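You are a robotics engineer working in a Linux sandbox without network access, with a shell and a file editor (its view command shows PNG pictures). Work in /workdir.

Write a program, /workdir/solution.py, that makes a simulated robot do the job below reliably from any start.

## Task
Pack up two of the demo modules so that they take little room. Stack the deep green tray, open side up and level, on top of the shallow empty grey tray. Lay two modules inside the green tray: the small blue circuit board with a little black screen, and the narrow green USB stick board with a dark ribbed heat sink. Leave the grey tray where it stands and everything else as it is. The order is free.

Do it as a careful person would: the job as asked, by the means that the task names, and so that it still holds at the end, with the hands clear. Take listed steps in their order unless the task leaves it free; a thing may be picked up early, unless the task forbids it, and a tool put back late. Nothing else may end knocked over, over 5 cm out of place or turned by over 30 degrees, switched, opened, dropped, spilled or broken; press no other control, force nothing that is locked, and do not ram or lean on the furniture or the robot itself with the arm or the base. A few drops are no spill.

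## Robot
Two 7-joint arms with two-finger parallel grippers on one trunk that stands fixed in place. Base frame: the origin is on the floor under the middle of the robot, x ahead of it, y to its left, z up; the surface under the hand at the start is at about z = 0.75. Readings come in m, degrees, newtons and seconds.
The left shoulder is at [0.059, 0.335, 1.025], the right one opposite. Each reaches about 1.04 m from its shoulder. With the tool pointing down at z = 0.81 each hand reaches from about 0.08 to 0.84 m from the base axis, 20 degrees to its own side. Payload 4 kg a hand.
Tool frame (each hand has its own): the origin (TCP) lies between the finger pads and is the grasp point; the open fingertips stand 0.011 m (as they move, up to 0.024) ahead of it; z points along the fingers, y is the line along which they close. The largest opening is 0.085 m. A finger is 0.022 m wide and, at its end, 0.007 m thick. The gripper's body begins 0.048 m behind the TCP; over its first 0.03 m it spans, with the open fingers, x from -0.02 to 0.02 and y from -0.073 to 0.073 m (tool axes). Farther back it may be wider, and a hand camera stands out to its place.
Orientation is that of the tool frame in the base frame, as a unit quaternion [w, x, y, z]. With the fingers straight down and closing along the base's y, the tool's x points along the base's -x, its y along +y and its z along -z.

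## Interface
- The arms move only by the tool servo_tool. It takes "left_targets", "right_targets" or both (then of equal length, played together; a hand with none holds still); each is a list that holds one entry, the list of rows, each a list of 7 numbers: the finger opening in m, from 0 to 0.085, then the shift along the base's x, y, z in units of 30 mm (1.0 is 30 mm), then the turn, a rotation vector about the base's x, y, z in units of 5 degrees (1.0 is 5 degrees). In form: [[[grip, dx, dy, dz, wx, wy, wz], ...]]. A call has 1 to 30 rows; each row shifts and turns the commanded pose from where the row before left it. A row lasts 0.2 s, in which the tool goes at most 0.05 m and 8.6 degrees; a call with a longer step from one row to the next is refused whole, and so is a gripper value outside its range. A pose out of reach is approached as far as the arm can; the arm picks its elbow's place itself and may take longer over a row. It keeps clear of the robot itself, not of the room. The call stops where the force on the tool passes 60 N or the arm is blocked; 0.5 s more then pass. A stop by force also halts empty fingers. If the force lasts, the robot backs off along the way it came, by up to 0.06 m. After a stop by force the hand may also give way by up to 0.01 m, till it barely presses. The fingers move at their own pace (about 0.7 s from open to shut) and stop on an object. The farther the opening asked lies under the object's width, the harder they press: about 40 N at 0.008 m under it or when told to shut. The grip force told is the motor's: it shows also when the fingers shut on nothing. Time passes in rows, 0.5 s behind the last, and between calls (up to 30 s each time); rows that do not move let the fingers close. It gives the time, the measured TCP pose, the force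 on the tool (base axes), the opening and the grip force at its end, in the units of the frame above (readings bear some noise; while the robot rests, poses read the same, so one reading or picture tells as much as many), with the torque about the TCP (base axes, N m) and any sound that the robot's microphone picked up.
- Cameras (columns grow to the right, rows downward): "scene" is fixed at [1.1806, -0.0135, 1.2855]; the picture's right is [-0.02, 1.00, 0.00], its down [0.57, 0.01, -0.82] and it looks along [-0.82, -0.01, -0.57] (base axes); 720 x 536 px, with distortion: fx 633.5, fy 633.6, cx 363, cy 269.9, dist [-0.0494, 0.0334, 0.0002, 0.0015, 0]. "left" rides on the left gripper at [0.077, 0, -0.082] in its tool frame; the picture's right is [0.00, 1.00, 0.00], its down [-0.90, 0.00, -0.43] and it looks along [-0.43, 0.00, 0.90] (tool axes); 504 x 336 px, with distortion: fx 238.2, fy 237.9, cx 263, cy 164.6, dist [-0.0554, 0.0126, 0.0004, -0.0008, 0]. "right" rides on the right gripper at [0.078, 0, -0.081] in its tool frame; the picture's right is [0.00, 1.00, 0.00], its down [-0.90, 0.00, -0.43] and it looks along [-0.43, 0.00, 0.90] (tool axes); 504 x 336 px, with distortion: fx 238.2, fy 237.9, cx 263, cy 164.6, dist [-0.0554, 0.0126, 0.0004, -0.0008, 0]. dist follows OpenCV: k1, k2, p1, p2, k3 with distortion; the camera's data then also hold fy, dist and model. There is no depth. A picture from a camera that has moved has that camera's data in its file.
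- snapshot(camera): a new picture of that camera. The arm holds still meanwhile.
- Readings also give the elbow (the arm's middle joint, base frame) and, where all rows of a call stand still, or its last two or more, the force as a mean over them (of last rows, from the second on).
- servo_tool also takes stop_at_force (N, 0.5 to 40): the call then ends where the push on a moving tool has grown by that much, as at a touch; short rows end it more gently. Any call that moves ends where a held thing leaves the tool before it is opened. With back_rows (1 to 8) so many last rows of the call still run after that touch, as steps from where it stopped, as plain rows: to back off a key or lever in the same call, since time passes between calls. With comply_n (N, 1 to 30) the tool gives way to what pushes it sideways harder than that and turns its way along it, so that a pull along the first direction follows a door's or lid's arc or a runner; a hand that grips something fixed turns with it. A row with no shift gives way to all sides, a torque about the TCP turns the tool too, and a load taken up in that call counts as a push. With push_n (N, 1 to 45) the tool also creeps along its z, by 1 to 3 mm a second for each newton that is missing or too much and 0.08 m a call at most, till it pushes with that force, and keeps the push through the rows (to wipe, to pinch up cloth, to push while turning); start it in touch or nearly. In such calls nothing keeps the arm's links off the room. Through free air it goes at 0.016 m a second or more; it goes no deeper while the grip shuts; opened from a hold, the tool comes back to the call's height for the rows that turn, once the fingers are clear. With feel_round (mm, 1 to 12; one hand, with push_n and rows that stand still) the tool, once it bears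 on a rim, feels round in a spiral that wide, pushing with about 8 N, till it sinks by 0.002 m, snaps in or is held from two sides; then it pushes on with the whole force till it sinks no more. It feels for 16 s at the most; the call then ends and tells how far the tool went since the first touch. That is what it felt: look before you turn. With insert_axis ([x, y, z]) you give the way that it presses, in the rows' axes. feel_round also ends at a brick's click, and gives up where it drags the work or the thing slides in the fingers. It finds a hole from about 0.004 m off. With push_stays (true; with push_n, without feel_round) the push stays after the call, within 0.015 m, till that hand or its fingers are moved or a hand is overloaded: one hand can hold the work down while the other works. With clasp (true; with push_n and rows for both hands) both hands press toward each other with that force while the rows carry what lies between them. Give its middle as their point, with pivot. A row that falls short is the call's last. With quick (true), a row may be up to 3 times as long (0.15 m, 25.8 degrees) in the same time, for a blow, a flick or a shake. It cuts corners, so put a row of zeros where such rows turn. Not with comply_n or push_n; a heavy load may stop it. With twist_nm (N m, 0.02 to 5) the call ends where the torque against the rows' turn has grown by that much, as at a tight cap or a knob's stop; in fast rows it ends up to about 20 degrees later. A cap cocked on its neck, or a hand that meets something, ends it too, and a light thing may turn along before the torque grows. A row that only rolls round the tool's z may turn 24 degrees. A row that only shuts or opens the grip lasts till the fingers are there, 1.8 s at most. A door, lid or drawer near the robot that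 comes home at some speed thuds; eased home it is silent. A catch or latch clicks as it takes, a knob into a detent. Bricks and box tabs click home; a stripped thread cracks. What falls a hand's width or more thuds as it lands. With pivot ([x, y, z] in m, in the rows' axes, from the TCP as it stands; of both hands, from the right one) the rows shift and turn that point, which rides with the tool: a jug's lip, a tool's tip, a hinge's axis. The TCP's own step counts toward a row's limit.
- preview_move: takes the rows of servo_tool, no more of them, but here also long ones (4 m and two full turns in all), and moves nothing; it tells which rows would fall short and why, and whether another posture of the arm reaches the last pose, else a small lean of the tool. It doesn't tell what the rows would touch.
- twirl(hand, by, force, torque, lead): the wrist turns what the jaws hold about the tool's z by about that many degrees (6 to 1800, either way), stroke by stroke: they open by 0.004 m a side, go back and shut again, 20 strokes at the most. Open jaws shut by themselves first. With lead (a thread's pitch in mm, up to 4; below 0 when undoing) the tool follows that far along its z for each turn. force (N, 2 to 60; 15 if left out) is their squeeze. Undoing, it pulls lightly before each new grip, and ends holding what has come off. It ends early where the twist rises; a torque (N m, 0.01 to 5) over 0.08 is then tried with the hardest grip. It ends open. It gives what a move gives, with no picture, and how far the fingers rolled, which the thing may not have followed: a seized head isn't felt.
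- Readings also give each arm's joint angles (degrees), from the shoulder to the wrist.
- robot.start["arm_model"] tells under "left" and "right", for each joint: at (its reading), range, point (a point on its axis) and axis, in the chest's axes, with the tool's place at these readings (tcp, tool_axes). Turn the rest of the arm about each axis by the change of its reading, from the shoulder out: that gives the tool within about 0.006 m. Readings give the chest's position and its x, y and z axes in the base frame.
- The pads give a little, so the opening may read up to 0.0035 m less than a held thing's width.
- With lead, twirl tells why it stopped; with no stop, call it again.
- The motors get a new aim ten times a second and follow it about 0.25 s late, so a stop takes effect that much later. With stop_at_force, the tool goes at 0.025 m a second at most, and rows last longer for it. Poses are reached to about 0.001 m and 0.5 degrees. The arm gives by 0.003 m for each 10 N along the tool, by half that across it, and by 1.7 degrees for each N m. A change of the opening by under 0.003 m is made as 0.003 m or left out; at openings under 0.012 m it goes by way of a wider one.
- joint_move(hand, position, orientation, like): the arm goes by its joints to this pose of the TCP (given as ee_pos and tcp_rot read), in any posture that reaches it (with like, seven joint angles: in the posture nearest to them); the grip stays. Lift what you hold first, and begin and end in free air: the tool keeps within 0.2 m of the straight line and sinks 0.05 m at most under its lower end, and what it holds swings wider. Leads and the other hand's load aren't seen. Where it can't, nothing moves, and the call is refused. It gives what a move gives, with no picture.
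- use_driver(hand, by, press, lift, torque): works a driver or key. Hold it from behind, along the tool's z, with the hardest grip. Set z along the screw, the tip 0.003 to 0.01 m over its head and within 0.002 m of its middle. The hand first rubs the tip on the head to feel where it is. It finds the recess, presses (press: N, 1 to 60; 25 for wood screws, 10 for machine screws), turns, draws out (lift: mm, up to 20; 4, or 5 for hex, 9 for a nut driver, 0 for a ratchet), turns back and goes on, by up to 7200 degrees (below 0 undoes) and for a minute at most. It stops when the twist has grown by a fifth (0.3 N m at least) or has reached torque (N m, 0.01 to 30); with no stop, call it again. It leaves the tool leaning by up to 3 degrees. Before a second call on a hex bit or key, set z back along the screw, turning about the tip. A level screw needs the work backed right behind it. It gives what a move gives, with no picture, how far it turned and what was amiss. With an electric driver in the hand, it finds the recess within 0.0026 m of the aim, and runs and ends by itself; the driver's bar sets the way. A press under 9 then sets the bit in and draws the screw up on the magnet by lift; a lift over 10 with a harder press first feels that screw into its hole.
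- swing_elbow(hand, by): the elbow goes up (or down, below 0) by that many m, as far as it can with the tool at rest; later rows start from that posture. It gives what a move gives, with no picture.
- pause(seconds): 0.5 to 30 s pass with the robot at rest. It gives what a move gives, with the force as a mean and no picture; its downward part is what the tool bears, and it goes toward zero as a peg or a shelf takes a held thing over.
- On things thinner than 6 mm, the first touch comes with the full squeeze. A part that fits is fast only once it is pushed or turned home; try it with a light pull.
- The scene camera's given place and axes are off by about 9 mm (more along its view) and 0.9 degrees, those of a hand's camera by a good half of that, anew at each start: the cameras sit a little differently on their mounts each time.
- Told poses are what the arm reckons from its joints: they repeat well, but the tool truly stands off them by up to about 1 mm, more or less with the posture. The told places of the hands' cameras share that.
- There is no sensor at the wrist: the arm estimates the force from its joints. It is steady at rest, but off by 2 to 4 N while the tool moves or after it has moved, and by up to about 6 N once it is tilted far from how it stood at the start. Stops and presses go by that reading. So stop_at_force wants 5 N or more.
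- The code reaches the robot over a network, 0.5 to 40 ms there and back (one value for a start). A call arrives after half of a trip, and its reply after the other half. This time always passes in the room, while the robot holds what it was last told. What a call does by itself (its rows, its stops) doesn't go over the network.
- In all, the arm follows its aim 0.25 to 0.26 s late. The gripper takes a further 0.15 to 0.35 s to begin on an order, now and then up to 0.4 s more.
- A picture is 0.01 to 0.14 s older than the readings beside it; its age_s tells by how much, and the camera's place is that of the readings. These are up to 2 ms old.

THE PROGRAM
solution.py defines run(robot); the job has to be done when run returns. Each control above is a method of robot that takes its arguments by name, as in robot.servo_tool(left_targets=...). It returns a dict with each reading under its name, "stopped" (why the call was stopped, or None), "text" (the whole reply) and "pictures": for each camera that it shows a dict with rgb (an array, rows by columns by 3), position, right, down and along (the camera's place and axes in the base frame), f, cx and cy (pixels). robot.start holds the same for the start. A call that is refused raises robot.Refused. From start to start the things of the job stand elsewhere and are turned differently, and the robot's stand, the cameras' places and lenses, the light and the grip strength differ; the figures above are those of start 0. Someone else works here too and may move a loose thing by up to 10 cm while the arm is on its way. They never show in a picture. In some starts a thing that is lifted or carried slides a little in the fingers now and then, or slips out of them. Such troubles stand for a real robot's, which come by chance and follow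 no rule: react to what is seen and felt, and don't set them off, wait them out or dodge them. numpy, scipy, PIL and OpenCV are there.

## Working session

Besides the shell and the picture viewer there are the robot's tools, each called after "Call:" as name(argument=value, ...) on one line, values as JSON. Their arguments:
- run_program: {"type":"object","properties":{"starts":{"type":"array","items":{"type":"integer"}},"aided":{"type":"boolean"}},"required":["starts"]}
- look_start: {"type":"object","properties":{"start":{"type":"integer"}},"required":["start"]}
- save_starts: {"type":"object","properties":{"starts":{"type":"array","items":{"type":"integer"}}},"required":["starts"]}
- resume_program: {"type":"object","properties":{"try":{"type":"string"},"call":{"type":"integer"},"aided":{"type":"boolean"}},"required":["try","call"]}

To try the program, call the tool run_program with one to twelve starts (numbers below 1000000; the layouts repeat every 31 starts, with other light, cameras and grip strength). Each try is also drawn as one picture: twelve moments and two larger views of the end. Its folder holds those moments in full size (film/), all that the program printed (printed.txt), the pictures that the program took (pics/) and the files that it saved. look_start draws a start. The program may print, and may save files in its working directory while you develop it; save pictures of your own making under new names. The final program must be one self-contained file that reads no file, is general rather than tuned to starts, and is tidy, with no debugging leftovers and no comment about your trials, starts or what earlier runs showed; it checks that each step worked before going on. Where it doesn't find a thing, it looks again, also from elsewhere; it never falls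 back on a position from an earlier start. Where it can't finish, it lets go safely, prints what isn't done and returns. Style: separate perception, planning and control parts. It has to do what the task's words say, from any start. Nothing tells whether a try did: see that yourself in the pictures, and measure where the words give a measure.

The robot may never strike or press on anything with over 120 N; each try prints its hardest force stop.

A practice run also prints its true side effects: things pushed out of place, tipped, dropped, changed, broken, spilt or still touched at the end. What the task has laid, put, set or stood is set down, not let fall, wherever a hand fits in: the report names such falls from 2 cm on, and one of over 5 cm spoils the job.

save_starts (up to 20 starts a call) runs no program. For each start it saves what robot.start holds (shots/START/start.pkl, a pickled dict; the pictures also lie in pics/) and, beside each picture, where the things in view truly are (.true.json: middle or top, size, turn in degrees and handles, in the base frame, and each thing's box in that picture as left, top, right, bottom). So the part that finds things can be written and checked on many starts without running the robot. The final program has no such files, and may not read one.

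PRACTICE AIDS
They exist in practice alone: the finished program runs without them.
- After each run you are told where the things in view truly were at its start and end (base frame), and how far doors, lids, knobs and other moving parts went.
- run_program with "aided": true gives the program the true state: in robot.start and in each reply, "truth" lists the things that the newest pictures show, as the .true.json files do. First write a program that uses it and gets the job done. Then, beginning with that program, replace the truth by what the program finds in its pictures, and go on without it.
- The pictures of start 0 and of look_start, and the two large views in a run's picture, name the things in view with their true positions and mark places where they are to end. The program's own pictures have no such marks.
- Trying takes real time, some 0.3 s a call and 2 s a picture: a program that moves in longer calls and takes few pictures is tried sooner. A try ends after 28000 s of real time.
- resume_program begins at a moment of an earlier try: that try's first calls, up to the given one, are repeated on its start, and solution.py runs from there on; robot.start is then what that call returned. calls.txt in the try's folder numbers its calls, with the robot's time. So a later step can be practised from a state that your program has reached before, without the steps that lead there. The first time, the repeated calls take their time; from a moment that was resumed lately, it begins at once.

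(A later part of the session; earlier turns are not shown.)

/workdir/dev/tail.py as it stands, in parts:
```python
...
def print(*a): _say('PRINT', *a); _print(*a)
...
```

```bash
cd /workdir; cat src/g_job.py
```

```text
# ======================================================================================
# The job: what is known of the table, and the steps with their checks
# ======================================================================================

TRIES = 7
IN_FRONT = np.array([0.6, 0.0, TABLE])
FINGER_SIGHT = np.array([0.0, 0.0, fingertip(WIDEST)]) - CAMERA_AT


class Stuck(Setback):
    """A step can't be done as things stand; the other steps come first."""


class Table:
    """Where the things of the job were last seen, and the tops of whatever else stands about.

    A module that has been in a hand may lie any way up. Till it is seen again it has only a pose in let_go.
    """

    def __init__(self):
        self.poses = {}
        self.let_go = {}
        self.first_places = {}
        self.clutter = np.zeros((0, 3))

    def load(self, thing):
        """A thing and what goes along with it."""
        return [thing] + [module for module in MODULES if thing is GREEN and self.is_aboard(module)]

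    def note(self, thing, pose):
        self.first_places.setdefault(thing, thing.middle(pose))
        change = pose @ inverse(self.poses.get(thing, pose))
        self.poses.update({one: change @ self.poses.get(one, pose) for one in self.load(thing)})

    def lose(self, module):
        self.let_go[module] = self.poses.pop(module)

    def lies(self, thing):
        """The ways up that are worth looking for from afar."""
        return LIES[:2] if thing in self.let_go else LIES[:1]

    def floors_at(self, thing, place):
        """The heights that a thing may rest on at a place."""
        if thing is GREEN:
            return [TABLE, TABLE + GREY.size[2]]
        if thing in MODULES and self.is_over_tray(place):
            return [carry(self.poses[GREEN], UP * GREEN_FLOOR)[2]]
        return [TABLE]

    def is_over_tray(self, place):
        return GREEN in self.poses and np.abs(carry(inverse(self.poses[GREEN]), place)[:2]).max() < GREEN.size[0] / 2

    def is_aboard(self, module):
        return module in self.poses and self.is_over_tray(module.middle(self.poses[module]))

    def prepared(self, view, thing):
        """A view for finding a tray, without what may lie on it, or a module, with the green tray as a backdrop."""
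        if not thing.is_tray:
            return view.against(GREEN.outline(self.poses[GREEN]))
        above = THINGS[THINGS.index(thing) + 1:]
        return view.without([other.outline(self.poses[other]) for other in above if other in self.poses])

    def apart(self, points, thing):
        """The raised points that don't belong to another thing of the job."""
        scale = np.array([1, 1, 0.6])
        return points[spatial.KDTree(self.bodies(thing) * scale).query(points * scale)[0] > 0.006]

    def bodies(self, *left_out):
        return np.concatenate([np.zeros((0, 3))] + [body_points(thing, pose) for thing, pose in self.poses.items()
                                                    if thing not in left_out])

    def obstacles(self, *left_out):
        return np.concatenate([pillars(self.unexplained(self.clutter)), self.bodies(*left_out)])

    def unexplained(self, points):
        """The points that are neither in nor over a thing of the job."""
        for thing, pose in self.poses.items():
            column = np.add(thing.hull, [0, 0, 0, 0, -0.01, 0.07 if thing is GREEN else 0.01])
            points = points[depth_outside(points, pose, [column]) > 0.008]
        return solid(points)

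    def add_survey(self, points, middle):
        kept = np.linalg.norm(self.clutter[:, :2] - middle[:2], axis=1) > 0.08
        self.clutter = self.unexplained(np.concatenate([self.clutter[kept], points]))

    def has_room(self, thing, pose):
        return np.sum(depth_outside(self.bodies(thing), pose, [thing.hull]) < -0.004) < 30

    def is_credible(self, thing, sighting, points, expected):
        """Whether to believe a sighting: it must match well, be in free room, and lie as usual or show a relief.

        A poorer match will do where the thing was expected, and for a relief in the green tray.
        """
        pose, middle = sighting.pose, thing.middle(sighting.pose)
        if sighting.quality < 0.6 or sighting.share < 0.35 or not TABLE - 0.012 < thing.bottom(pose) < TABLE + 0.06:
            return False
        matches = sighting.sure or expected is not None and thing.shift(pose, expected) < 0.012
        if thing.is_tray:
            return matches and pose[2, 2] > 0.8
        if not self.has_room(thing, pose):
            return False
        if np.sum(depth_outside(points, pose, [thing.hull]) < 0.005) >= 20:
            return matches or thing in self.let_go and self.is_over_tray(middle)
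        return matches and pose[2, 2] > 0.999 and thing.bottom(pose) < self.floors_at(thing, middle)[0] + 0.002

    def is_inside(self, module):
        if not self.is_aboard(module):
            return False
        outline = module.outline(inverse(self.poses[GREEN]) @ self.poses[module])
        return np.abs(outline[:, :2]).max() < GREEN.size[0] / 2 + 0.003 and outline[:, 2].max() < GREEN.size[2] + 0.005

    def is_laid(self, module):
        """Whether a module lies down in the green tray; the board has to have its screen up."""
        return self.is_inside(module) and (module is not BOARD or self.poses[module][2, 2] > 0.94)

    def is_stacked(self):
        """Whether the green tray stands level and well centred on the grey one."""
        if GREEN not in self.poses or GREY not in self.poses:
            return False
        pose = inverse(self.poses[GREY]) @ self.poses[GREEN]
        return (np.hypot(*pose[:2, 3]) < 0.012 and abs(pose[2, 3] - GREY.size[2]) < 0.006
                and pose[2, 2] > np.cos(np.radians(3.5)))

    def undone(self):
        return [module for module in MODULES if not self.is_laid(module)] + ([] if self.is_stacked() else [GREEN])

    def destination(self, thing):
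        """The spots where a thing may be set down, and the points that it must keep off there."""
        if thing is GREEN:
            return list(spots_on_tray(self.poses[GREY])), self.obstacles(GREY, *self.load(GREEN))
        return list(spots_in_tray(self.poses[GREEN], thing)), self.obstacles(thing)


class Search:
    """Finds the things with the cameras and keeps the table's record up to date."""

    def __init__(self, robot, table):
        self.robot, self.table = robot, table
        self.arms = {side: Arm(robot, side) for side in ("left", "right")}
        self.scene = Camera(robot.start["pictures"]["scene"])
        self.first_views = {side: arm.camera.view(robot.start["pictures"][side], arm.opening)
                            for side, arm in self.arms.items()}
        self.first_views["scene"] = self.scene.view(robot.start["pictures"]["scene"])
        self.swivel = 0

    def start_afresh(self):
        """Forget what was seen standing about, and look from another side from now on."""
        self.table.clutter = self.table.clutter[:0]
        self.swivel = wrap(self.swivel + 30, 90)

    def rest(self, but=None):
        for arm in self.arms.values():
            if arm.side != but:
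                arm.rest()

    def use(self, side):
        """Get one arm ready for work and the other out of its way."""
        self.rest(but=side)
        if not self.arms[side].camera.calibrated:
            self.calibrate(self.arms[side])
        return self.arms[side]

    def calibrate(self, arm):
        """Hold the open fingers against bright table to learn how the camera sits."""
        views = [self.first_views[arm.side]]
        spot = brightest_ground(views[0], arm.reach.shoulder + [0.5, -arm.reach.shoulder[1] / 3, 0])
        for swivel in (0, 35, -35, 70, -70):
            arm.travel(arm.reach.watching(spot, 0.22, FINGER_SIGHT, swivel))
            views.append(arm.look())
            arm.camera.calibrate(views)
            if arm.camera.calibrated:
                return
        arm.camera.calibrated = True

    def overviews(self):
        """Fresh views of the whole table: from the room's camera, then from both hands held high."""
        self.rest()
        yield self.scene.view(self.robot.snapshot(camera="scene")["pictures"]["scene"])
        for (distance, tilt), side, angle in itertools.product(((0.45, 30), (0.62, 42)), self.arms, (-35, 0, 35)):
            arm = self.use(side)
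            heading = angle * np.sign(arm.reach.shoulder[1])
            arm.travel(Stance(arm.reach.shoulder + distance * flat(heading) + UP * 0.05, heading, tilt))
            yield arm.look()

    def leads(self, thing):
        """Places where a thing may be, the likeliest first. What fell out of the fingers hasn't gone far."""
        table = self.table
        if thing in table.poses:
            yield thing.middle(table.poses[thing])
        if thing in table.let_go:
            below = np.array([*thing.middle(table.let_go[thing])[:2], TABLE + 0.01])
            yield below
            yield from (below + 0.11 * flat(angle) for angle in (90, 270, 180, 0))
        elif thing not in table.poses:
            sightings = [one for view in self.first_views.values() for one in detect(view, thing)]
            yield from (thing.middle(one.pose) for one in sorted(sightings, key=lambda one: -one.quality)[:3])
        for view in self.overviews():
            poses = [one.pose for one in detect(view, thing, TABLE, table.lies(thing))]
            yield from [thing.middle(pose) for pose in poses if table.has_room(thing, pose)
                        and thing.shift(pose, table.let_go.get(thing, pose)) < 0.55][:2]

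    def recognise(self, views, thing, points, around):
        """The pose of a thing in some close views, or None if it isn't clearly there."""
        table = self.table
        views = [table.prepared(view, thing) for view in views]
        expected, own = table.poses.get(thing, table.let_go.get(thing)), table.apart(points, thing)

        def guesses():
            yield [] if expected is None else [expected]
            yield [one.pose for one in detect(views[0], thing, table.floors_at(thing, around)[0])]
            if thing in table.let_go:
                yield [one.pose for one in detect_tumbled(views[0], thing, own, around, table.floors_at)]

        best = Sighting(None)
        for poses in guesses():
            for sighting in (measure(views, thing, pose, points, table.floors_at) for pose in poses[:5]):
                if sighting.quality > best.quality and table.is_credible(thing, sighting, own, expected):
                    best = sighting
            if best.quality > 0.88:
                break
        return best.pose

    def nearest_arm(self, point):
        return self.use(min(self.arms.values(),
                            key=lambda one: np.linalg.norm(one.reach.shoulder - point) + 0.08 * one.resting).side)

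    def is_worth_a_visit(self, thing, point):
        """Away from the work tall things may stand, so a lead there is first checked from high above."""
        if np.linalg.norm(point - self.table.first_places.get(GREEN, IN_FRONT)) < 0.45:
            return True
        arm = self.nearest_arm(point)
        arm.travel(arm.reach.watching(point, 0.42))
        return any(one.quality > 0.85 and np.linalg.norm(thing.middle(one.pose) - point) < 0.1
                   for one in detect(arm.look(), thing, TABLE, self.table.lies(thing)))

    def inspect(self, thing, point):
        """Look closely at a place and note what stands there. Gives views and raised points if the thing does."""
        arm = self.nearest_arm(point)
        arm.travel(arm.reach.watching(point, swivel=self.swivel))
        views = [arm.look()]
        pose = self.recognise(views, thing, np.zeros((0, 3)), point)
        if pose is None and thing not in self.table.let_go:
            return None
        if pose is not None:
            self.table.note(thing, pose)
            if np.linalg.norm((thing.middle(pose) - point)[:2]) > 0.03:
                point = thing.middle(pose)
                arm.travel(arm.reach.watching(point, swivel=self.swivel))
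                views = [arm.look()]
        for stance in survey_ring(arm.stance):
            arm.move(stance)
            views.append(arm.look())
        points = raised_points(views, point)
        self.table.add_survey(points, point)
        measured = self.recognise(views, thing, points, point)
        if measured is None and pose is not None:
            raise Setback(f"the {thing.name} changed while it was being looked at")
        if measured is not None:
            self.table.note(thing, measured)
            return views, points
        return None

    def locate(self, thing):
        """Find a thing, looking wherever it may be. Gives the close views of it and the raised points."""
        tried = []
        for point in self.leads(thing):
            within_reach = min(np.linalg.norm(arm.reach.shoulder - point) for arm in self.arms.values()) < 1.1
            if within_reach and all(np.linalg.norm((point - other)[:2]) > 0.05 for other in tried):
                tried.append(point)
                seen = self.is_worth_a_visit(thing, point) and self.inspect(thing, point)
                if seen:
                    return seen
        raise Stuck(f"the {thing.name} is nowhere to be seen")

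    def take_stock(self):
        """Look at the green tray: where it stands and which modules are in it."""
        views, points = self.locate(GREEN)
        for module in MODULES:
            pose = self.recognise(views, module, points, GREEN.middle(self.table.poses[GREEN]))
            if pose is not None:
                self.table.note(module, pose)
            elif self.table.is_aboard(module):
                self.table.lose(module)


class Handling:
    """One try at putting a module in the green tray, or the green tray on the grey one."""

    def __init__(self, arm, table, thing, grip, failed_grips):
        self.arm, self.table, self.thing, self.grip, self.failed_grips = arm, table, thing, grip, failed_grips
        self.support = GREY if thing is GREEN else GREEN
        self.held, self.held_view, self.held_opening, self.trail = None, None, None, []

    @property
    def pose(self):
        return self.table.poses[self.thing]

    def fit(self, view, thing, sigmas=COARSE):
        return fit([self.table.prepared(view, thing)], thing, self.table.poses[thing], sigmas)

    def bad_grip(self, why):
        self.failed_grips.append(self.grip)
        return Setback(why)

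    def move_in(self, *stops, step):
        try:
            self.arm.move(*stops, step=step)
        except Setback as setback:
            raise self.bad_grip(str(setback)) from setback

    def confirm(self, tolerance):
        """Check that the thing is still where it was, and keep the grip aimed at it."""
        seen = self.fit(self.arm.look(), self.thing)
        if seen.alike < 0.33 or self.thing.shift(self.pose, seen.pose) > tolerance:
            raise self.bad_grip(f"the {self.thing.name} is not where it was")
        self.grip = replace(self.grip, stance=self.grip.stance.following(self.pose, seen.pose))
        self.table.note(self.thing, seen.pose)

    def approach(self):
        """Bring the open fingers down round the thing, looking on the way."""
        arm = self.arm
        arm.rise()
        arm.opening_asked = self.grip.opening
        self.move_in(self.grip.stance.at_height(max(TABLE + 0.11, self.grip.stance.position[2] + HOVER)), step=FAST)
        for height in (HOVER, self.thing.size[2] + 0.01):
            self.move_in(self.grip.stance.moved(UP * height), step=CAREFUL)
            self.confirm(0.012)
        self.move_in(self.grip.stance.at_height(arm.stance.position[2]), step=CAREFUL)
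        if arm.lower(self.grip.stance) > 0.003:
            raise self.bad_grip(f"the hand touched something on its way to the {self.thing.name}")
        self.confirm(0.008)

    def close(self):
        """Shut the fingers and check that they hold the thing."""
        arm, grip = self.arm, self.grip
        arm.set_fingers(max(0.0, grip.width - 0.010))
        if not max(0.001, grip.width - 0.006) < arm.opening < grip.width + 0.008:
            raise self.bad_grip(f"the fingers didn't close well on the {self.thing.name}")
        self.table.note(self.thing, grip.squared(self.pose))
        view = arm.look()
        seen = self.fit(view, self.thing)
        if seen.quality > 0.8:
            self.table.note(self.thing, seen.pose)
        self.held, self.held_view, self.held_opening = inverse(view.tool) @ self.pose, view, arm.opening
        self.trail = [(arm.stance, self.thing.bottom(self.pose))]

    def is_holding(self):
        return self.held is not None and self.arm.opening > max(0.0008, self.held_opening - 0.0065)

    def has_slid(self, view):
        slide = find_slide(self.thing, self.held, self.held_view, view)
        if slide is not None:
            self.held, self.held_view = slide @ self.held, view
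            self.table.note(self.thing, self.arm.aim @ self.held)
        return slide is not None

    def has_support_moved(self, view):
        unmoved = self.fit(view, self.support, sigmas=())
        if unmoved.share < 0.5:
            return False
        seen = self.fit(view, self.support)
        if seen.sure and seen.quality > unmoved.quality + 0.08:
            self.table.note(self.support, seen.pose)
            return True
        if unmoved.quality < 0.55:
            raise Setback(f"the {self.support.name} is not where it was")
        return False

    def bring(self, stop):
        """Carry the thing to a stop and look. Tells whether all is still as planned."""
        arm, arrived = self.arm, True
        try:
            arm.move(stop, step=CAREFUL)
        except Setback as setback:
            arrived = False
            arm.set_fingers(arm.opening_asked)
            if self.is_holding() and "left the tool" not in str(setback):
                raise self.bad_grip(str(setback)) from setback
        finally:
            self.table.note(self.thing, arm.aim @ self.held)
        if not self.is_holding():
            raise Setback(f"the {self.thing.name} slipped out of the fingers")
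        self.trail.append((arm.stance, self.thing.bottom(self.pose)))
        view = arm.look()
        return not any([self.has_slid(view), self.has_support_moved(view)]) and arrived

    def deliver(self):
        """Lift the thing, carry it over its spot and set it down there; plan anew whenever something changes."""
        arm, table, thing = self.arm, self.table, self.thing
        for _ in range(TRIES):
            hold = thing, self.held, self.grip.width
            landing = plan_landing(arm.reach, arm.stance, *hold, *table.destination(thing))[1]
            route = landing and plan_route(arm.reach, arm.stance, landing, *hold, table.obstacles(*table.load(thing)))
            if not route:
                break
            if all(self.bring(stop) for stop in route):
                return self.set_down(landing)
        raise self.bad_grip(f"there is no clear way for the {thing.name}")

    def set_down(self, stance):
        """Lower the thing until it bears on what is under it, and ease off. An early touch is felt twice."""
        arm = self.arm
        past = stance.moved(-UP * (0.002 if self.thing.is_tray else 0.004))
        if arm.lower(past) > 0.012:
            arm.lower(past)
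        self.table.note(self.thing, arm.measured() @ self.held)
        arm.move(arm.stance.moved(UP * 0.002))
        if not self.is_holding():
            raise Setback(f"the {self.thing.name} slipped out of the fingers")

    def put_back(self):
        """Return what is still held to where it came from; failing that, lower it where it is."""
        home, *way = (lifted(stance, self.thing, self.held, level) for stance, level in self.trail)
        try:
            self.arm.move(self.arm.stance, *reversed(way), step=CAREFUL)
            self.set_down(home)
        except Setback:
            if self.is_holding():
                self.arm.lower(self.arm.stance.at_height(home.position[2]))

    def run(self):
        self.approach()
        try:
            self.close()
            self.deliver()
        except Setback:
            if self.is_holding():
                self.put_back()
            raise
        finally:
            if self.thing in MODULES:
                self.table.lose(self.thing)
            self.arm.set_fingers(release_opening(self.grip.width) if self.held is not None else self.grip.opening)
            self.arm.rise()


class Job:
    def __init__(self, robot):
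        self.table = Table()
        self.search = Search(robot, self.table)
        self.failed_grips = []

    def transfer(self, thing):
        """Put a module in the green tray, or the green tray on the grey one."""
        table, search = self.table, self.search
        if thing is not GREEN:
            search.locate(thing)
            if table.is_laid(thing):
                return
        elif GREY not in table.poses or np.linalg.norm((table.poses[GREY] - table.poses[GREEN])[:2, 3]) > 0.11:
            search.locate(GREY)
        scene = [arm.reach for arm in search.arms.values()], thing, table.poses[thing], table.obstacles(thing)
        grip = plan_grip(*scene, *table.destination(thing), self.failed_grips)
        if grip is not None:
            return Handling(search.use(grip.reach.side), table, thing, grip, self.failed_grips).run()
        drag = thing in MODULES and table.is_aboard(thing) and plan_drag(*scene, GREEN.middle(table.poses[GREEN]))
        if not drag:
            raise Stuck(f"no hand can get at the {thing.name}")
        table.lose(thing)
        search.use(drag[0].side).drag(*drag[1:])

    def work(self):
        """Take stock and do the next step, until nothing is left or nothing more can be tried."""
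        tries, times_stuck = dict.fromkeys(THINGS, 0), dict.fromkeys(THINGS, 0)
        for count in range(4 * TRIES):
            thing = GREEN
            try:
                if count == 0:
                    self.search.rest()
                self.search.take_stock()
                hopeful = [one for one in self.table.undone() if tries[one] < TRIES and times_stuck[one] < 3]
                if not hopeful:
                    return
                thing = min(hopeful, key=times_stuck.get)
                tries[thing] += 1
                self.transfer(thing)
            except Setback as setback:
                print(f"Setback: {setback}.")
                if isinstance(setback, Stuck):
                    times_stuck[thing] += 1
                    self.search.start_afresh()
                if times_stuck[GREEN] > 3:
                    return

    def finish(self):
        """Take both hands out of the way and tell how the job stands."""
        for arm in self.search.arms.values():
            try:
                arm.rest()
            except Setback as setback:
                print(f"The {arm.side} hand didn't get back to rest: {setback}.")
        undone = self.table.undone()
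        for thing in undone:
            print(f"Not done: the {thing.name} is not {'on the grey' if thing is GREEN else 'in the green'} tray.")
        if not undone:
            print("Done: both modules lie in the green tray, which stands on the grey tray.")


def run(robot):
    job = Job(robot)
    job.work()
    job.finish()
```

```bash
cd /workdir; ls runs | tail -8; grep -n "touched" -B12 runs/023_start5/log.txt | cut -c1-230 | head -50
```

```text
021_start37
022_start18
022_start23
022_start24
023_start1
023_start4
023_start5
023_start7
117-174 248.2  inspect board (565 28 766)
118-176 258.8    measure 1 board q0.86 s0.83 (565 28 766) y-97 l90 E(3 1 -1)-0 T90
119-186 265.5    measure 6 board q0.84 s0.84 (565 28 766) y-97 l90 E(3 1 -1)-0 T90
120-186 265.5    measure 6 board q0.84 s0.84 (565 28 766) y-97 l90 E(3 1 -1)-0 T90
121-186 265.5    measure 6 board q0.83 s0.83 (565 28 766) y-97 l90 E(3 1 -1)-0 T90
122-186 265.5    measure 6 board q0.84 s0.84 (565 28 766) y-97 l90 E(3 1 -1)-0 T90
123-186 265.5    measure 6 board q0.76 s0.84 (565 28 766) y83 l90 E(3 1 -1)180 T90
124-186 265.5    measure 6 board q0.76 s0.84 (565 28 766) y83 l90 E(3 1 -1)180 T90
125-186 265.5  grip right (568 27 779) h-7 t-20 w66 o85 sq0 gap11 [49s]
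126-189 298.8    fit confirm board q0.83 s0.87 d3 (566 25 767) y-96 l90 E(4 -2 -0)1 T90
127-191 300.3    fit confirm board q0.84 s0.89 d1 (566 26 766) y-97 l90 E(4 -1 -1)0 T90
128-193 303.2   lowered 3.5 F[2.2, 0.6, 3.6] 
129:193 303.2 PRINT Setback: the hand touched something on its way to the blue board.
--
281-420 588.7    measure 1 green q0.96 s0.76 (568 -64 764) y11 l0 E(2 1 0)-0 T0
282-430 594.6    measure 6 green q0.96 s0.77 (568 -65 764) y11 l0 E(2 0 0)0 T0
283-430 594.6    measure 6 board q0.96 s0.97 (596 -59 760) y-78 l0 E(4 0 0)-0 T0
284-430 594.6    measure 6 stick q0.96 s0.85 (535 -54 760) y102 l0 E(4 1 0)-1 T90
285-430 594.6 TRANSFER green
286-430 594.6  inspect grey (570 -218 756)
287-432 599.7    measure 1 grey q0.91 s1.00 (570 -218 756) y42 l0 E(3 -0 0)0 T0
288-442 605.7    measure 6 grey q0.91 s1.00 (570 -218 756) y42 l0 E(3 -0 0)0 T0
289-442 605.7  grip right (554 7 781) h11 t0 w3 o25 sq0 gap7 
290-445 611.4    fit confirm green q0.96 s0.69 d2 (567 -64 764) y11 l0 E(1 1 0)0 T0
291-447 612.7    fit confirm green q0.95 s0.59 d1 (567 -65 764) y11 l0 E(1 0 0)0 T0
292-449 616.3   lowered 3.2 F[1.6, 1.3, 2.7] 
293:449 616.3 PRINT Setback: the hand touched something on its way to the green tray.
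```

```bash
cd /workdir; cat src/e_plan.py
```

```text
# ======================================================================================
# Planning: where the hand goes to look, to grip, to carry and to set down
# ======================================================================================

WRIST = 0.3095
SHORTEST, LONGEST = 0.290, 0.720
SWIVEL = 100
TILTS = range(-25, 51, 5)
HOVER = 0.065
ROOM = 0.009
LANE = 0.026


@dataclass(frozen=True, eq=False)
class Stance:
    """A pose of the hand in which the fingers close along a level line.

    The heading is the side that the camera is on; the fingers tilt that way from straight down.
    """
    position: np.ndarray
    heading: float
    tilt: float

    @property
    def axes(self):
        (cos_h, cos_t), (sin_h, sin_t) = (wave(np.radians([self.heading, self.tilt])) for wave in (np.cos, np.sin))
        return np.array([[cos_t * cos_h, sin_h, sin_t * cos_h],
                         [cos_t * sin_h, -cos_h, sin_t * sin_h],
                         [sin_t, 0.0, -cos_t]])

    @property
    def pose(self):
        return frame(self.position, self.axes)

    def moved(self, shift):
        return replace(self, position=self.position + shift)

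    def at_height(self, z):
        return self.moved(UP * (z - self.position[2]))

    def following(self, before, after):
        """The stance that goes along with a thing which has slid from one pose to another."""
        change = after @ inverse(before)
        return Stance(carry(change, self.position), self.heading + bearing(change[:3, 0]), self.tilt)


def stance_of(position, axes):
    return Stance(np.asarray(position, float), bearing(axes[:, 1]) + 90,
                  np.degrees(np.arctan2(axes[2, 0], -axes[2, 2])))


@dataclass(frozen=True, eq=False)
class Reach:
    """Which stances one arm can take, judged by how far its wrist is from its shoulder."""
    side: str
    shoulder: np.ndarray

    def outward(self, point):
        return bearing(point - self.shoulder)

    def swivel(self, stance):
        return wrap(stance.heading - self.outward(stance.position))

    def to_wrist(self, stance):
        return stance.position - WRIST * stance.axes[:, 2] - self.shoulder

    def allows(self, stance):
        """Whether the arm reaches a stance and also the place from which it comes down to it."""
        wrist, swivel = self.to_wrist(stance), self.swivel(stance)
        return abs(swivel) <= SWIVEL and stance.tilt * np.cos(np.radians(swivel)) > -15 and all(
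            SHORTEST < np.linalg.norm(wrist + UP * lift) < LONGEST for lift in (0, HOVER))

    def awkwardness(self, stance):
        """A cost for being turned, tilted or across the robot's middle."""
        across = max(0.0, -stance.position[1] * np.sign(self.shoulder[1]))
        return (self.swivel(stance) / 90) ** 2 + abs(stance.tilt) / 30 + across / 0.15

    def drawn_in(self, stance):
        wrist = self.to_wrist(stance)
        excess = np.hypot(*wrist[:2]) - np.sqrt((LONGEST + 0.005) ** 2 - wrist[2] ** 2)
        return stance.moved(-max(excess, 0) * flat(bearing(wrist)))

    def between(self, start, goal, step, swivel=None):
        """Stances along the line to a goal, turning the way round that keeps the wrist untwisted."""
        first = self.outward(start.position) + (self.swivel(start) if swivel is None else swivel)
        change = np.array([self.outward(goal.position) + self.swivel(goal) - first, goal.tilt - start.tilt])
        way = goal.position - start.position
        count = int(max(np.linalg.norm(way) / step, np.linalg.norm(change) / min(7.5, 300 * step))) + 1
        return [self.drawn_in(Stance(start.position + share * way, *([first, start.tilt] + share * change)))
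                for share in np.arange(1, count + 1) / count]

    def rest(self):
        return Stance(self.shoulder + [0.36, 0.08 * np.sign(self.shoulder[1]), 0.02], 0.0, 10.0)

    def watching(self, point, height=0.24, sight=CAMERA_AXES[2], swivel=0.0):
        """A stance that has the camera this high over a point, and the point on a line of sight."""
        for tilt in range(20, 63, 3):
            stance = Stance(point, self.outward(point) + swivel, tilt)
            ray = stance.axes @ sight
            stance = stance.moved(ray / ray[2] * height - stance.axes @ CAMERA_AT)
            if np.linalg.norm(self.to_wrist(stance)) < LONGEST - 0.02:
                break
        return stance


def survey_ring(stance):
    """Stances round a first one that give views for telling heights."""
    ahead, left = flat(stance.heading), flat(stance.heading + 90)
    return [stance.moved(a * ahead + b * left)
            for a, b in ((0.015, 0.03), (-0.035, 0.045), (-0.07, 0.0), (-0.035, -0.045), (0.015, -0.03))]


def pillars(tops, cell=0.004):
    """Points that fill the room from each of these points down to the table."""
    heights = np.arange(0, tops[:, 2].max(initial=TABLE) - TABLE, cell)
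    points = (tops[:, None] - heights[:, None] * UP).reshape(-1, 3)
    points = points[points[:, 2] > TABLE]
    return points[np.unique(np.round(points / cell), axis=0, return_index=True)[1]]


def body_points(thing, pose):
    """Points that fill a module, or the walls of a tray."""
    grid = np.array(list(itertools.product(*(np.linspace(low, high, int((high - low) / 0.004) + 2)
                                             for low, high in np.reshape(thing.hull, (3, 2))))))
    if thing.is_tray:
        grid = grid[np.abs(grid[:, :2]).max(axis=1) > thing.size[0] / 2 - 0.0045]
    return carry(pose, grid)


def gap(points, pose, boxes):
    """The least distance between points and boxes, counted up to 0.02."""
    bounds = np.asarray(boxes).reshape(-1, 3, 2)
    local = carry(inverse(pose), points)
    near = np.all((local > bounds.min(axis=(0, 2)) - 0.02) & (local < bounds.max(axis=(0, 2)) + 0.02), axis=1)
    return depth_outside(points[near], pose, boxes).min(initial=0.02)


def crowding(distance, wanted=ROOM):
    """A cost for having less room than wanted."""
    return (max(0.0, wanted - distance) / 0.003) ** 2 if distance > 0.0005 else np.inf


def cheapest(options, surcharge):
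    """The least sum of an option's cost and its surcharge, and that option (None if none will do)."""
    least, best = np.inf, None
    for cost, option in sorted(options, key=lambda pair: pair[0]):
        if cost >= least:
            break
        total = cost + surcharge(option)
        if total < least:
            least, best = total, option
    return least, best


@dataclass(frozen=True, eq=False)
class Grip:
    """A way to take a thing: its width between the pads, and how wide they open to get round it."""
    reach: Reach
    stance: Stance
    width: float
    opening: float

    def squared(self, pose):
        """The thing's pose once the closing fingers have turned it square between them."""
        twist = turn(alignment(pose[:3, :3].T, self.stance.axes[:, 1]))
        return frame(self.stance.position, twist) @ frame(-self.stance.position) @ pose

    def resembles(self, other):
        a, b = self.stance, other.stance
        return (self.reach is other.reach and np.linalg.norm(a.position - b.position) < 0.012
                and abs(wrap(a.heading - b.heading)) < 12 and abs(a.tilt - b.tilt) < 12)


@functools.lru_cache(maxsize=None)
def bite(tilt, width):
    """How far ahead of the TCP the pads' lowest centimetre lies, and how far below it they end."""
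    pad = np.array(list(itertools.product(np.linspace(-PAD_HALF, PAD_HALF, 12), [0.0],
                                          fingertip(width) - np.linspace(0, 0.03, 16))))
    pad = pad @ Stance(np.zeros(3), 0.0, tilt).axes.T
    return pad[pad[:, 2] < pad[:, 2].min() + 0.010, 0].mean(), -pad[:, 2].min()


def turns_to_right(thing, pose):
    """How many quarter turns from screen up the board comes to lie if let go at a pose. Nothing else needs any."""
    return int(np.searchsorted([55, 108], np.degrees(np.arccos(np.clip(pose[2, 2], -1, 1))))) if thing is BOARD else 0


def pinches(reaches, point, lowest, heading, width, least_tilt=0):
    """The reachable stances that close on a point with the fingertips at a height, by arm and tilt."""
    for tilt in TILTS[TILTS.index(least_tilt):]:
        ahead, below = bite(tilt, width)
        stance = Stance(point - ahead * flat(heading), heading, tilt).at_height(lowest + below)
        yield from ((reach, stance) for reach in reaches if reach.allows(stance))


def module_grips(reaches, module, pose):
    """Grips across a module's width, askew if need be, or from end to end; each with a cost."""
    half_height = np.ptp(corners(module.hull) @ (turn(lean(pose)) @ pose[:3, :3])[2]) / 2
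    on_end = abs(pose[2, 0]) > 0.9
    least_tilt = TILTS[0] if turns_to_right(module, pose) or abs(pose[2, 0]) > 0.3 else 0
    for quarter in range(0, 4, 2 if on_end else 1):
        square = bearing(pose[:3, 2 if on_end else 0]) + 90 * quarter
        width = np.ptp(module.outline(pose) @ flat(square + 90))
        if width > WIDEST - 0.014:
            continue
        if quarter % 2:
            holds = np.outer([0.0, -0.007, 0.007], flat(square))
            ways = itertools.product(holds, range(-10, 11, 5), [0.007], [0.014, 0.02])
        else:
            holds = module.holds @ pose[:3, :3].T
            ways = itertools.product(holds, range(-30, 31, 5), [0.003, 0.006], [0.011, 0.018])
        for hold, skew, rise, play in ways:
            point = module.middle(pose) + hold
            lowest = point[2] - half_height + rise
            if lowest < module.bottom(pose) + 0.002:
                continue
            slant = np.radians(abs(skew))
            opening = min(WIDEST, width / np.cos(slant) + 2 * PAD_HALF * np.tan(slant) + play)
            cost = ((skew / 14) ** 2 + np.linalg.norm(hold - holds[0]) / 0.012 + rise / 0.004
                    + 2.0 * (quarter % 2) + 1.0 * (play < 0.015))
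            for reach, stance in pinches(reaches, point, lowest, square + skew, width, least_tilt):
                yield cost + reach.awkwardness(stance), Grip(reach, stance, width, opening)


def tray_grips(reaches, tray, pose):
    """Pinches of a tray's wall; each with a cost."""
    for quarter, hold in itertools.product(range(4), (0.0, -0.02, 0.02)):
        wall = pose @ frame(np.zeros(3), turn(UP * 90 * quarter))
        point = carry(wall, [hold, (tray.size[1] - GREEN_WALL) / 2, tray.size[2] / 2])
        for heading in bearing(wall[:3, 0]) + np.array([0, 180]):
            for reach, stance in pinches(reaches, point, point[2] - 0.007, heading, GREEN_WALL):
                cost = abs(hold) / 0.01 + stance.tilt / 30 + reach.awkwardness(stance)
                yield cost, Grip(reach, stance, GREEN_WALL, 0.025)


def spots_in_tray(pose, module):
    """Places for a module in the green tray as (cost, middle, bearing); those that leave most room are cheapest."""
    end = 0.053 - module.size[0] / 2
    alongs = [0.0] + [side * (end + more) for side in (-1, 1) for more in (0.0, 0.007, 0.014)]
    for yaw, along, across in itertools.product(range(0, 360, 45), alongs,
                                                LANE * np.array([-1.3, -1, -0.7, 0, 0.7, 1, 1.3])):
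        cost = abs(abs(along) - end) / 0.015 + abs(abs(across) - LANE) / 0.012 + 3.0 * (yaw % 90 != 0)
        middle = carry(pose, along * flat(yaw) + across * flat(yaw + 90) + UP * GREEN_FLOOR)
        yield cost, middle, bearing(pose[:3, 0]) + yaw


def spots_on_tray(pose):
    """Places for the green tray on the grey one as (cost, middle, bearing); square on is cheapest."""
    for yaw in range(0, 360, 15):
        yield 3.0 * (yaw % 90 != 0), carry(pose, UP * GREY.size[2]), bearing(pose[:3, 0]) + yaw


def release_opening(width):
    return min(WIDEST, max(width + 0.011, 0.022))


def landing_tilts(start, thing, held):
    """Tilts of the hand for setting a thing down; held is its pose in the tool frame.

    It is laid on its nearest face if the hand can tilt so far. What stands on end may be laid
    either way, and a tipped board that is held from end to end may be rolled toward screen up.
    """
    pose = start.pose @ held
    upright = turn(-lean(pose)) @ UP @ start.axes
    tilts = [start.tilt, np.clip(np.degrees(np.arctan2(upright[0], -upright[2])), TILTS[0], TILTS[-1])]
    if abs(pose[2, 0]) > 0.7 or abs(held[1, 0]) > 0.9 and turns_to_right(thing, pose):
        tilts += TILTS[::5]
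    return np.unique(np.round(tilts))


def plan_landing(reach, start, thing, held, width, spots, obstacles):
    """The cost and the stance for setting a held thing down; if it must be taken again, amid the spots."""
    amid = np.mean([middle for _, middle, _ in spots], axis=0)
    options = []
    for tilt in landing_tilts(start, thing, held):
        tilted = Stance(np.zeros(3), 0.0, tilt).pose @ held
        turns, askew = turns_to_right(thing, tilted), np.sum((lean(tilted) / 8) ** 2)
        for cost, middle, yaw in spots:
            stance = Stance(np.zeros(3), yaw - bearing(tilted[:3, 0]), tilt)
            pose = stance.pose @ held
            stance = stance.moved(thing.standing(middle, middle[2], pose[:3, :3])[:3, 3] - pose[:3, 3])
            if reach.allows(stance):
                cost = 40 * turns + np.linalg.norm(middle - amid) / 0.005 if turns else cost
                effort = abs(wrap(stance.heading - start.heading)) / 90
                effort += np.linalg.norm(stance.position - start.position) / 0.15
                options.append((cost + askew + effort + reach.awkwardness(stance), stance))
    hand = hand_boxes(release_opening(width))
    return cheapest(options, lambda stance: crowding(gap(obstacles, stance.pose, hand))
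                    + crowding(gap(obstacles, stance.pose @ held, [thing.hull])))


def plan_grip(reaches, thing, pose, obstacles, spots, obstacles_at_spots, failed):
    """The best grip that also lets the thing be set down on one of the spots, or None."""
    own = body_points(thing, pose)
    landings = {}

    def surcharge(grip):
        tool, tip = grip.stance.pose, fingertip(grip.width)
        sweep = (-PAD_HALF, PAD_HALF, -grip.opening / 2, grip.opening / 2, tip - 0.024, tip)
        cost = 6.0 * sum(grip.resembles(other) for other in failed)
        cost += crowding(gap(obstacles, tool, hand_boxes(grip.opening) + [sweep]))
        if cost < np.inf:
            cost += crowding(gap(own, tool, hand_boxes(grip.opening)), 0.005)
        if cost == np.inf:
            return cost
        squared = grip.squared(pose)
        if not thing.is_tray and thing.shift(squared, pose) > 0.002:
            cost += min(crowding(gap(obstacles, squared, [thing.hull]), 0.004), 6.0)
        held = inverse(tool) @ squared
        key = grip.reach, *np.round(held[:3].ravel() / 0.03)
        if key not in landings:
            landings[key] = plan_landing(grip.reach, grip.stance, thing, held, grip.width, spots,
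                                         obstacles_at_spots)[0]
        return cost + max(0.0, landings[key] - 4) / 2

    grips = tray_grips if thing.is_tray else module_grips
    return cheapest(grips(reaches, thing, pose), surcharge)[1]


def lifted(stance, thing, held, level):
    """The stance over this one that has the held thing's lowest corner at a level."""
    return stance.moved(UP * (level - thing.bottom(stance.pose @ held)))


def plan_route(reach, start, goal, thing, held, width, obstacles):
    """Stops, a short leg apart, that carry a held thing from over start to over goal as low as is clear of all."""
    hand = hand_boxes(width)
    room = 2 * ROOM if thing.is_tray else ROOM
    lowest = thing.bottom(goal.pose @ held) + room

    def clear(stance):
        pose = stance.pose @ held
        return (thing.bottom(pose) > lowest - ROOM / 2 and gap(obstacles, pose, [thing.hull]) > room
                and gap(obstacles, stance.pose, hand) > ROOM / 2)

    detours = [None] + [start.moved(length * flat(angle)) for length in (0.06, 0.14) for angle in range(0, 360, 45)]
    detours[1:] = sorted((via for via in detours[1:] if reach.allows(via)),
                         key=lambda via: np.linalg.norm(via.position - goal.position))
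    for level, via in itertools.product(lowest + np.arange(0.002, 0.08, 0.003), detours):
        bends = [lifted(stance, thing, held, level) for stance in (start, via, goal) if stance is not None]
        stretches = [reach.between(a, b, 0.01) for a, b in zip(bends, bends[1:])]
        if all(clear(stance) for stretch in stretches for stance in stretch):
            return bends[:1] + [stop for stretch in stretches for stop in reversed(stretch[::-5])]
    return None


def plan_drag(reaches, module, pose, obstacles, target):
    """An arm and two stances for drawing a module into the open, toward a target, with the shut fingertips."""
    def hindrance(shift):
        near = depth_outside(obstacles, frame(shift) @ pose, [module.hull]) < 0.012
        return near.sum() / 50 + np.linalg.norm(module.middle(pose) + shift - target) / 0.01

    shift = min((0.03 * flat(angle) for angle in range(0, 360, 15)), key=hindrance)
    point, own = module.middle(pose) + pose[:3, :3] @ module.holds[0], body_points(module, pose)
    top = own[np.linalg.norm((own - point)[:, :2], axis=1) < PAD_HALF, 2].max()
    options = [(reach.awkwardness(stance) + stance.tilt / 10, (reach, stance, stance.moved(shift)))
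               for heading in range(0, 360, 15) for reach, stance in pinches(reaches, point, top, heading, 0.0)]
    return cheapest(options, lambda drag: crowding(gap(obstacles, drag[1].pose, hand_boxes(0.0))))[1]
```

```bash
cd /workdir; ls runs/023_start5 | head; sed -n 190,195p runs/023_start5/calls.txt | cut -c1-300; grep -h "lowered" runs/02[0-3]_start*/log.txt | awk '{print $4}' | sort -n | awk '{a[NR]=$1} END {print NR, a[1], a[int(NR*0.1)], a[int(NR*0.5)], a[int(NR*0.9)], a[NR]}'; cat dev/build.sh; ls dev
```

```text
calls.txt
film
film.png
log.pkl
log.txt
pics
printed.txt
solution.py
190 300.3 s servo_tool
191 300.3 s snapshot
192 301.3 s servo_tool
193 303.2 s servo_tool
194 305.0 s servo_tool
195 307.3 s servo_tool
160 -1.9 -1.0 0.8 4.7 34.2
#!/bin/bash
cd /workdir
if [ "$1" = final ]; then cat src/[a-g]*.py > solution.py; else cat src/[a-g]*.py dev/tail.py $2 > solution.py; fi
python3 -m py_compile solution.py && rm -rf __pycache__ && wc -l solution.py
build.sh
collect.py
det.pkl
ed.py
exlib.py
lib.py
list.py
m1.png
m2.png
mk_pairs.py
mont.py
new_slide.py
pl.py
pm.py
r_det.py
recall.sh
sum.py
t_cal.py
t_cal2.py
t_cand.py
t_conf.py
t_det.py
t_fing.py
t_ghost.py
t_ghost2.py
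t_grip.py
t_m.py
t_opt.py
t_plan.py
t_plan2.py
t_pts.py
t_rec.py
t_rel.py
t_right.py
t_side.py
t_side2.py
t_slide.py
t_st.py
t_sup.py
t_tr.py
t_track.py
t_track2.py
tail.py
v_fit.py
v_miss.py
v_pair.py
v_show.py
vl.py
x_drag.py
x_drop.py
x_pairs.py
x_show.py
x_side.py
```

```bash
cd /workdir; cat dev/tail.py; grep -h "lowered" runs/02[0-3]_start*/log.txt | grep -v "STOP\|stop" | awk '$4>1.5' | cut -c1-120 | head -30
```

```text
# ---------------- development logging ----------------
import pickle, time, traceback
_NAMES = {'blue signer board': BOARD, 'green stick miner': STICK, 'green dice tray': GREEN, 'grey plate tray': GREY}
_T, _LINES, _VIEWS, _STATE = {}, [], [], {'t': 0, 'n': 0, 'pics': 0}
_SHORT = {BOARD: 'board', STICK: 'stick', GREEN: 'green', GREY: 'grey'}
def _say(*a): _LINES.append('%3d %5.1f ' % (_STATE['n'], _STATE['t']) + ' '.join(str(x) for x in a))
def _mm(v): return '(' + ' '.join('%.0f' % (1000 * x) for x in v) + ')'
def _upd(r):
    for t in r.get('truth') or []:
        if t['name'] in _NAMES and 'centre' in t: _T[_NAMES[t['name']]] = t
def _err(th, pose):
    if pose is None: return 'None'
    s = _mm(th.middle(pose)) + ' y%.0f l%.0f' % (bearing(pose[:3, 0]), np.degrees(np.arccos(np.clip(pose[2, 2], -1, 1))))
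    if th in _T:
        t = _T[th]
        s += ' E' + _mm(th.middle(pose) - t['centre']) + '%.0f T%.0f' % (wrap(bearing(pose[:3, 0]) - t['yaw'] - 90 * (th is STICK), 90 if th.is_tray else 360), t['tilt'])
    return s
def _st(s): return _mm(s.position) + ' h%.0f t%.0f' % (s.heading, s.tilt)
class _Proxy:
    def __init__(s, robot): s._r = robot; s.start = robot.start; s.Refused = robot.Refused; _upd(robot.start)
    def __getattr__(s, name):
        def call(**k):
            r = getattr(s._r, name)(**k); _STATE['n'] += 1; _STATE['t'] = r.get('t', _STATE['t']); _upd(r)
            if name == 'snapshot': _STATE['pics'] += 1; _STATE['truth'] = r.get('truth')
            odd = [l for l in r['text'].split('\n') if not l.startswith(('left_', 'right_', 't:', 'chest', 'left joints', 'right joints', 'truth'))]
            if name != 'snapshot' and (r.get('stopped') or any('sound' in l or 'reach' in l for l in odd)): _say('   reply', r.get('stopped'), [l[:150] for l in odd])
            return r
        return call
_fit = fit
_LAST = {}
def fit(views, thing, pose, sigmas=COARSE):
    s = _fit(views, thing, pose, sigmas); _LAST['fit'] = s
    import sys
    who = sys._getframe(1).f_code.co_name
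    if who == 'fit': who = sys._getframe(2).f_code.co_name
    if who not in ('<listcomp>', '<genexpr>', 'detect', 'measure', 'detect_tumbled'): _say('   fit', who, _SHORT[thing], 'q%.2f s%.2f d%.0f' % (s.quality, s.share, 1000 * thing.shift(pose, s.pose)), _err(thing, s.pose))
    return s
_measure = measure
_follow = find_slide
def find_slide(th, held, before, after):
    s = _follow(th, held, before, after); h = held if s is None else s @ held
    _say('   slide', _SHORT[th], '%.0f' % (1000 * th.shift(h, held)), _err(th, after.tool @ h))
    return s
def measure(views, thing, pose, points, floors):
    s = _measure(views, thing, pose, points, floors)
    if s.quality > 0.6: _say('   measure', len(views), _SHORT[thing], 'q%.2f s%.2f' % (s.quality, s.share), _err(thing, s.pose))
    return s
def _wrap(owner, name, before=None, after=None):
    f = getattr(owner, name) if owner else globals()[name]
    def g(*a, **k):
        if before: _say(before(*a))
        t0 = time.process_time(); r = f(*a, **k); dt = time.process_time() - t0
        if after:
            m = after(r, *a)
            if m: _say(m, '[%.0fs]' % dt if dt > 3 else '')
        return r
    setattr(owner, name, g) if owner else globals().__setitem__(name, g)
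_wrap(Job, 'transfer', before=lambda j, th: 'TRANSFER ' + _SHORT[th])
_wrap(Search, 'inspect', before=lambda j, th, p: ' inspect %s %s' % (_SHORT[th], _mm(p)))
_wrap(Search, 'is_worth_a_visit', after=lambda r, s, th, p: None if r else ' glance rejected ' + _mm(p))
_wrap(Camera, 'calibrate', after=lambda r, c, v: ' calibrate %d %s %s' % (len(v), c.calibrated, _mm(c.mount_error[:3, 3])))
_wrap(None, 'plan_grip', after=lambda g, *a: ' grip ' + ('None' if g is None else '%s %s w%.0f o%.0f sq%.0f gap%.0f' % (g.reach.side, _st(g.stance), g.width * 1000, g.opening * 1000, 1000 * a[1].shift(a[2], g.squared(a[2])), 1000 * gap(a[3], g.stance.pose, hand_boxes(g.opening)))))
_wrap(None, 'plan_route', after=lambda r, reach, start, goal, th, held, *a: ' route ' + ('None' if r is None else '%d level %.0f to %s' % (len(r), 1000 * (th.bottom(r[0].pose @ held) - TABLE), _st(goal))))
_wrap(None, 'plan_drag', after=lambda d, *a: ' DRAG ' + ('None' if d is None else '%s %s -> %s' % (d[0].side, _st(d[1]), _st(d[2]))))
_wrap(Arm, 'lower', after=lambda r, a, s: '  lowered %.1f F%s' % (1000 * r, a.reading[a.side + '_ft_force']))
_wrap(Arm, 'set_fingers', after=lambda r, a, o: None if o == WIDEST and a.aim[2, 3] > 0.85 else '  fingers %.0f -> %.1f' % (1000 * o, 1000 * a.opening))
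_play = Arm.play
def _play2(a, poses, **k):
    r = _play(a, poses, **k)
    if r == FELL_SHORT: _say('   reply FELL', a.side, _mm((a.measured() - poses[-1])[:3, 3]), len(poses), a.reading[a.side + '_joint angles'], '\n', a.reading['text'][:400].replace('\n', ' | '))
    return r
Arm.play = _play2
_look = Arm.look
def _look2(a):
    v = _look(a)
    _VIEWS.append(dict(n=_STATE['n'], side=a.side, rgb=v.rgb.clip(0, 255).astype(np.uint8), open=(v.open * 255).astype(np.uint8), pose=v.pose, tool=v.tool, lens=v.lens, truth=_STATE.get('truth'), poses={_SHORT[k]: p for k, p in _STATE['job'].table.poses.items()}, opening=a.opening, joints=a.reading[a.side + '_joint angles']))
    return v
Arm.look = _look2
_init = Job.__init__
def _init2(j, robot): _STATE['job'] = j; _init(j, robot)
Job.__init__ = _init2
_print = print
def print(*a): _say('PRINT', *a); _print(*a)
_run = run
def run(robot):
    try: _run(_Proxy(robot))
    except Exception:
        _say(traceback.format_exc()); _print(traceback.format_exc()[-700:])
    finally:
        _say('END pics', _STATE['pics'])
        open('log.txt', 'w').write('\n'.join(_LINES) + '\n')
        pickle.dump(dict(views=_VIEWS, clutter=_STATE['job'].table.clutter), open('log.pkl', 'wb'))
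 45  71.0   lowered 2.8 F[-1.6, -0.4, 5.8] 
202 258.0   lowered 1.7 F[-3.2, 0.0, 4.5] 
 45  70.6   lowered 3.6 F[-0.8, -1.2, 4.1] 
 45  62.4   lowered 2.9 F[-0.4, 0.5, 4.4] 
 90 123.0   lowered 4.1 F[-1.7, 1.5, 0.7] 
 48  78.8   lowered 2.6 F[-1.1, 2.3, 4.2] 
 95 150.9   lowered 4.0 F[-1.3, 0.2, 5.8] 
 89 118.4   lowered 2.5 F[1.5, -2.3, 4.5] 
134 177.9   lowered 3.3 F[-0.8, -2.4, 0.6] 
 48  77.3   lowered 3.3 F[-1.4, -0.4, 7.1] 
121 164.0   lowered 34.2 F[0.5, -1.2, 0.6] 
122 165.3   lowered 29.8 F[-0.2, 0.1, -0.5] 
169 227.2   lowered 3.7 F[-1.0, 3.4, 6.7] 
 48  70.7   lowered 2.2 F[-0.1, 1.4, 3.8] 
 93 130.9   lowered 3.2 F[0.1, 0.4, 2.5] 
 52  83.6   lowered 3.0 F[0.8, 0.0, 2.0] 
133 197.7   lowered 4.9 F[-0.7, 1.9, 5.1] 
 45  70.4   lowered 2.2 F[-1.1, 0.7, 5.0] 
 90 122.5   lowered 4.1 F[-2.9, 1.0, 7.5] 
138 176.9   lowered 1.6 F[0.8, -3.1, 2.6] 
 48  72.3   lowered 3.3 F[0.1, -0.7, 0.6] 
143 179.0   lowered 5.0 F[0.3, 0.5, 1.1] 
 48  78.8   lowered 3.0 F[-2.4, 0.7, 0.6] 
110 146.2   lowered 3.0 F[-1.4, 2.0, 5.3] 
 45  72.5   lowered 2.6 F[0.4, 2.3, 3.5] 
107 143.6   lowered 4.9 F[0.7, 1.0, 1.6] 
 45  69.0   lowered 2.8 F[0.5, 0.4, 3.9] 
107 136.2   lowered 3.4 F[-1.3, 0.4, 4.9] 
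 51  63.5   lowered 4.7 F[-1.8, -2.2, 0.7] 
106 119.7   lowered 3.8 F[0.6, 0.9, 2.3] 
```

```bash
cd /workdir; python3 - <<'E'
import glob,re
out=[]
for f in sorted(glob.glob('runs/0[12]*_start*/log.txt')):
    L=open(f).read().split('\n')
    for i,l in enumerate(L):
        if 'lowered' in l and any('fit confirm' in x for x in L[i-2:i]):
            v=float(l.split()[3]); 
            g=[x for x in L[:i] if ' grip ' in x][-1]
            out.append((v,f[5:-8],l.split('F')[1][:20],'reply' in L[i-1],' '.join(g.split()[3:9])))
import numpy as np
v=np.array([o[0] for o in out]); print(len(v),np.percentile(v,[0,10,50,90,95,100]))
for o in sorted(out)[-14:]: print(o)
E
```

```text
200 [-2.    -1.2   -0.2    1.2    1.705  5.7  ]
(1.4, '017_start4', '[0.9, 2.0, -0.5] ', False, 'left (818 136 779) h2 t15')
(1.5, '017_start4', '[0.8, 1.9, 0.3] ', False, 'left (630 31 790) h5 t0')
(1.5, '017_start6', '[-1.1, 0.3, 0.0] ', False, 'left (862 108 778) h297 t40')
(1.7, '017_start4', '[0.4, 1.0, -1.4] ', False, 'left (670 140 777) h270 t0')
(1.8, '013_start8', '[-0.2, 0.7, 0.5] ', False, 'left (854 216 777) h-18 t20')
(1.8, '023_start5', '[0.8, 1.2, 2.1] ', False, 'right (590 50 780) h30 t10')
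(2.0, '014_start16', '[1.9, 0.0, 1.5] ', False, 'right (627 -124 781) h30 t0')
(2.7, '023_start5', '[2.2, 0.0, 1.7] ', False, 'right (557 -48 781) h352 t0')
(3.0, '023_start5', '[1.5, 1.4, 1.7] ', False, 'right (571 19 780) h-53 t-25')
(3.2, '023_start5', '[1.6, 1.3, 2.7] ', False, 'right (554 7 781) h11 t0')
(3.5, '023_start5', '[2.2, 0.6, 3.6] ', False, 'right (568 27 779) h-7 t-20')
(4.2, '023_start4', '[0.3, 3.7, 2.2] ', True, 'left (596 51 797) h-48 t50')
(4.8, '023_start4', '[0.9, 2.3, 1.3] ', True, 'left (596 49 797) h-57 t50')
(5.7, '019_start15', '[-0.6, -0.4, 1.5] ', True, 'right (433 -48 781) h95 t0')
```

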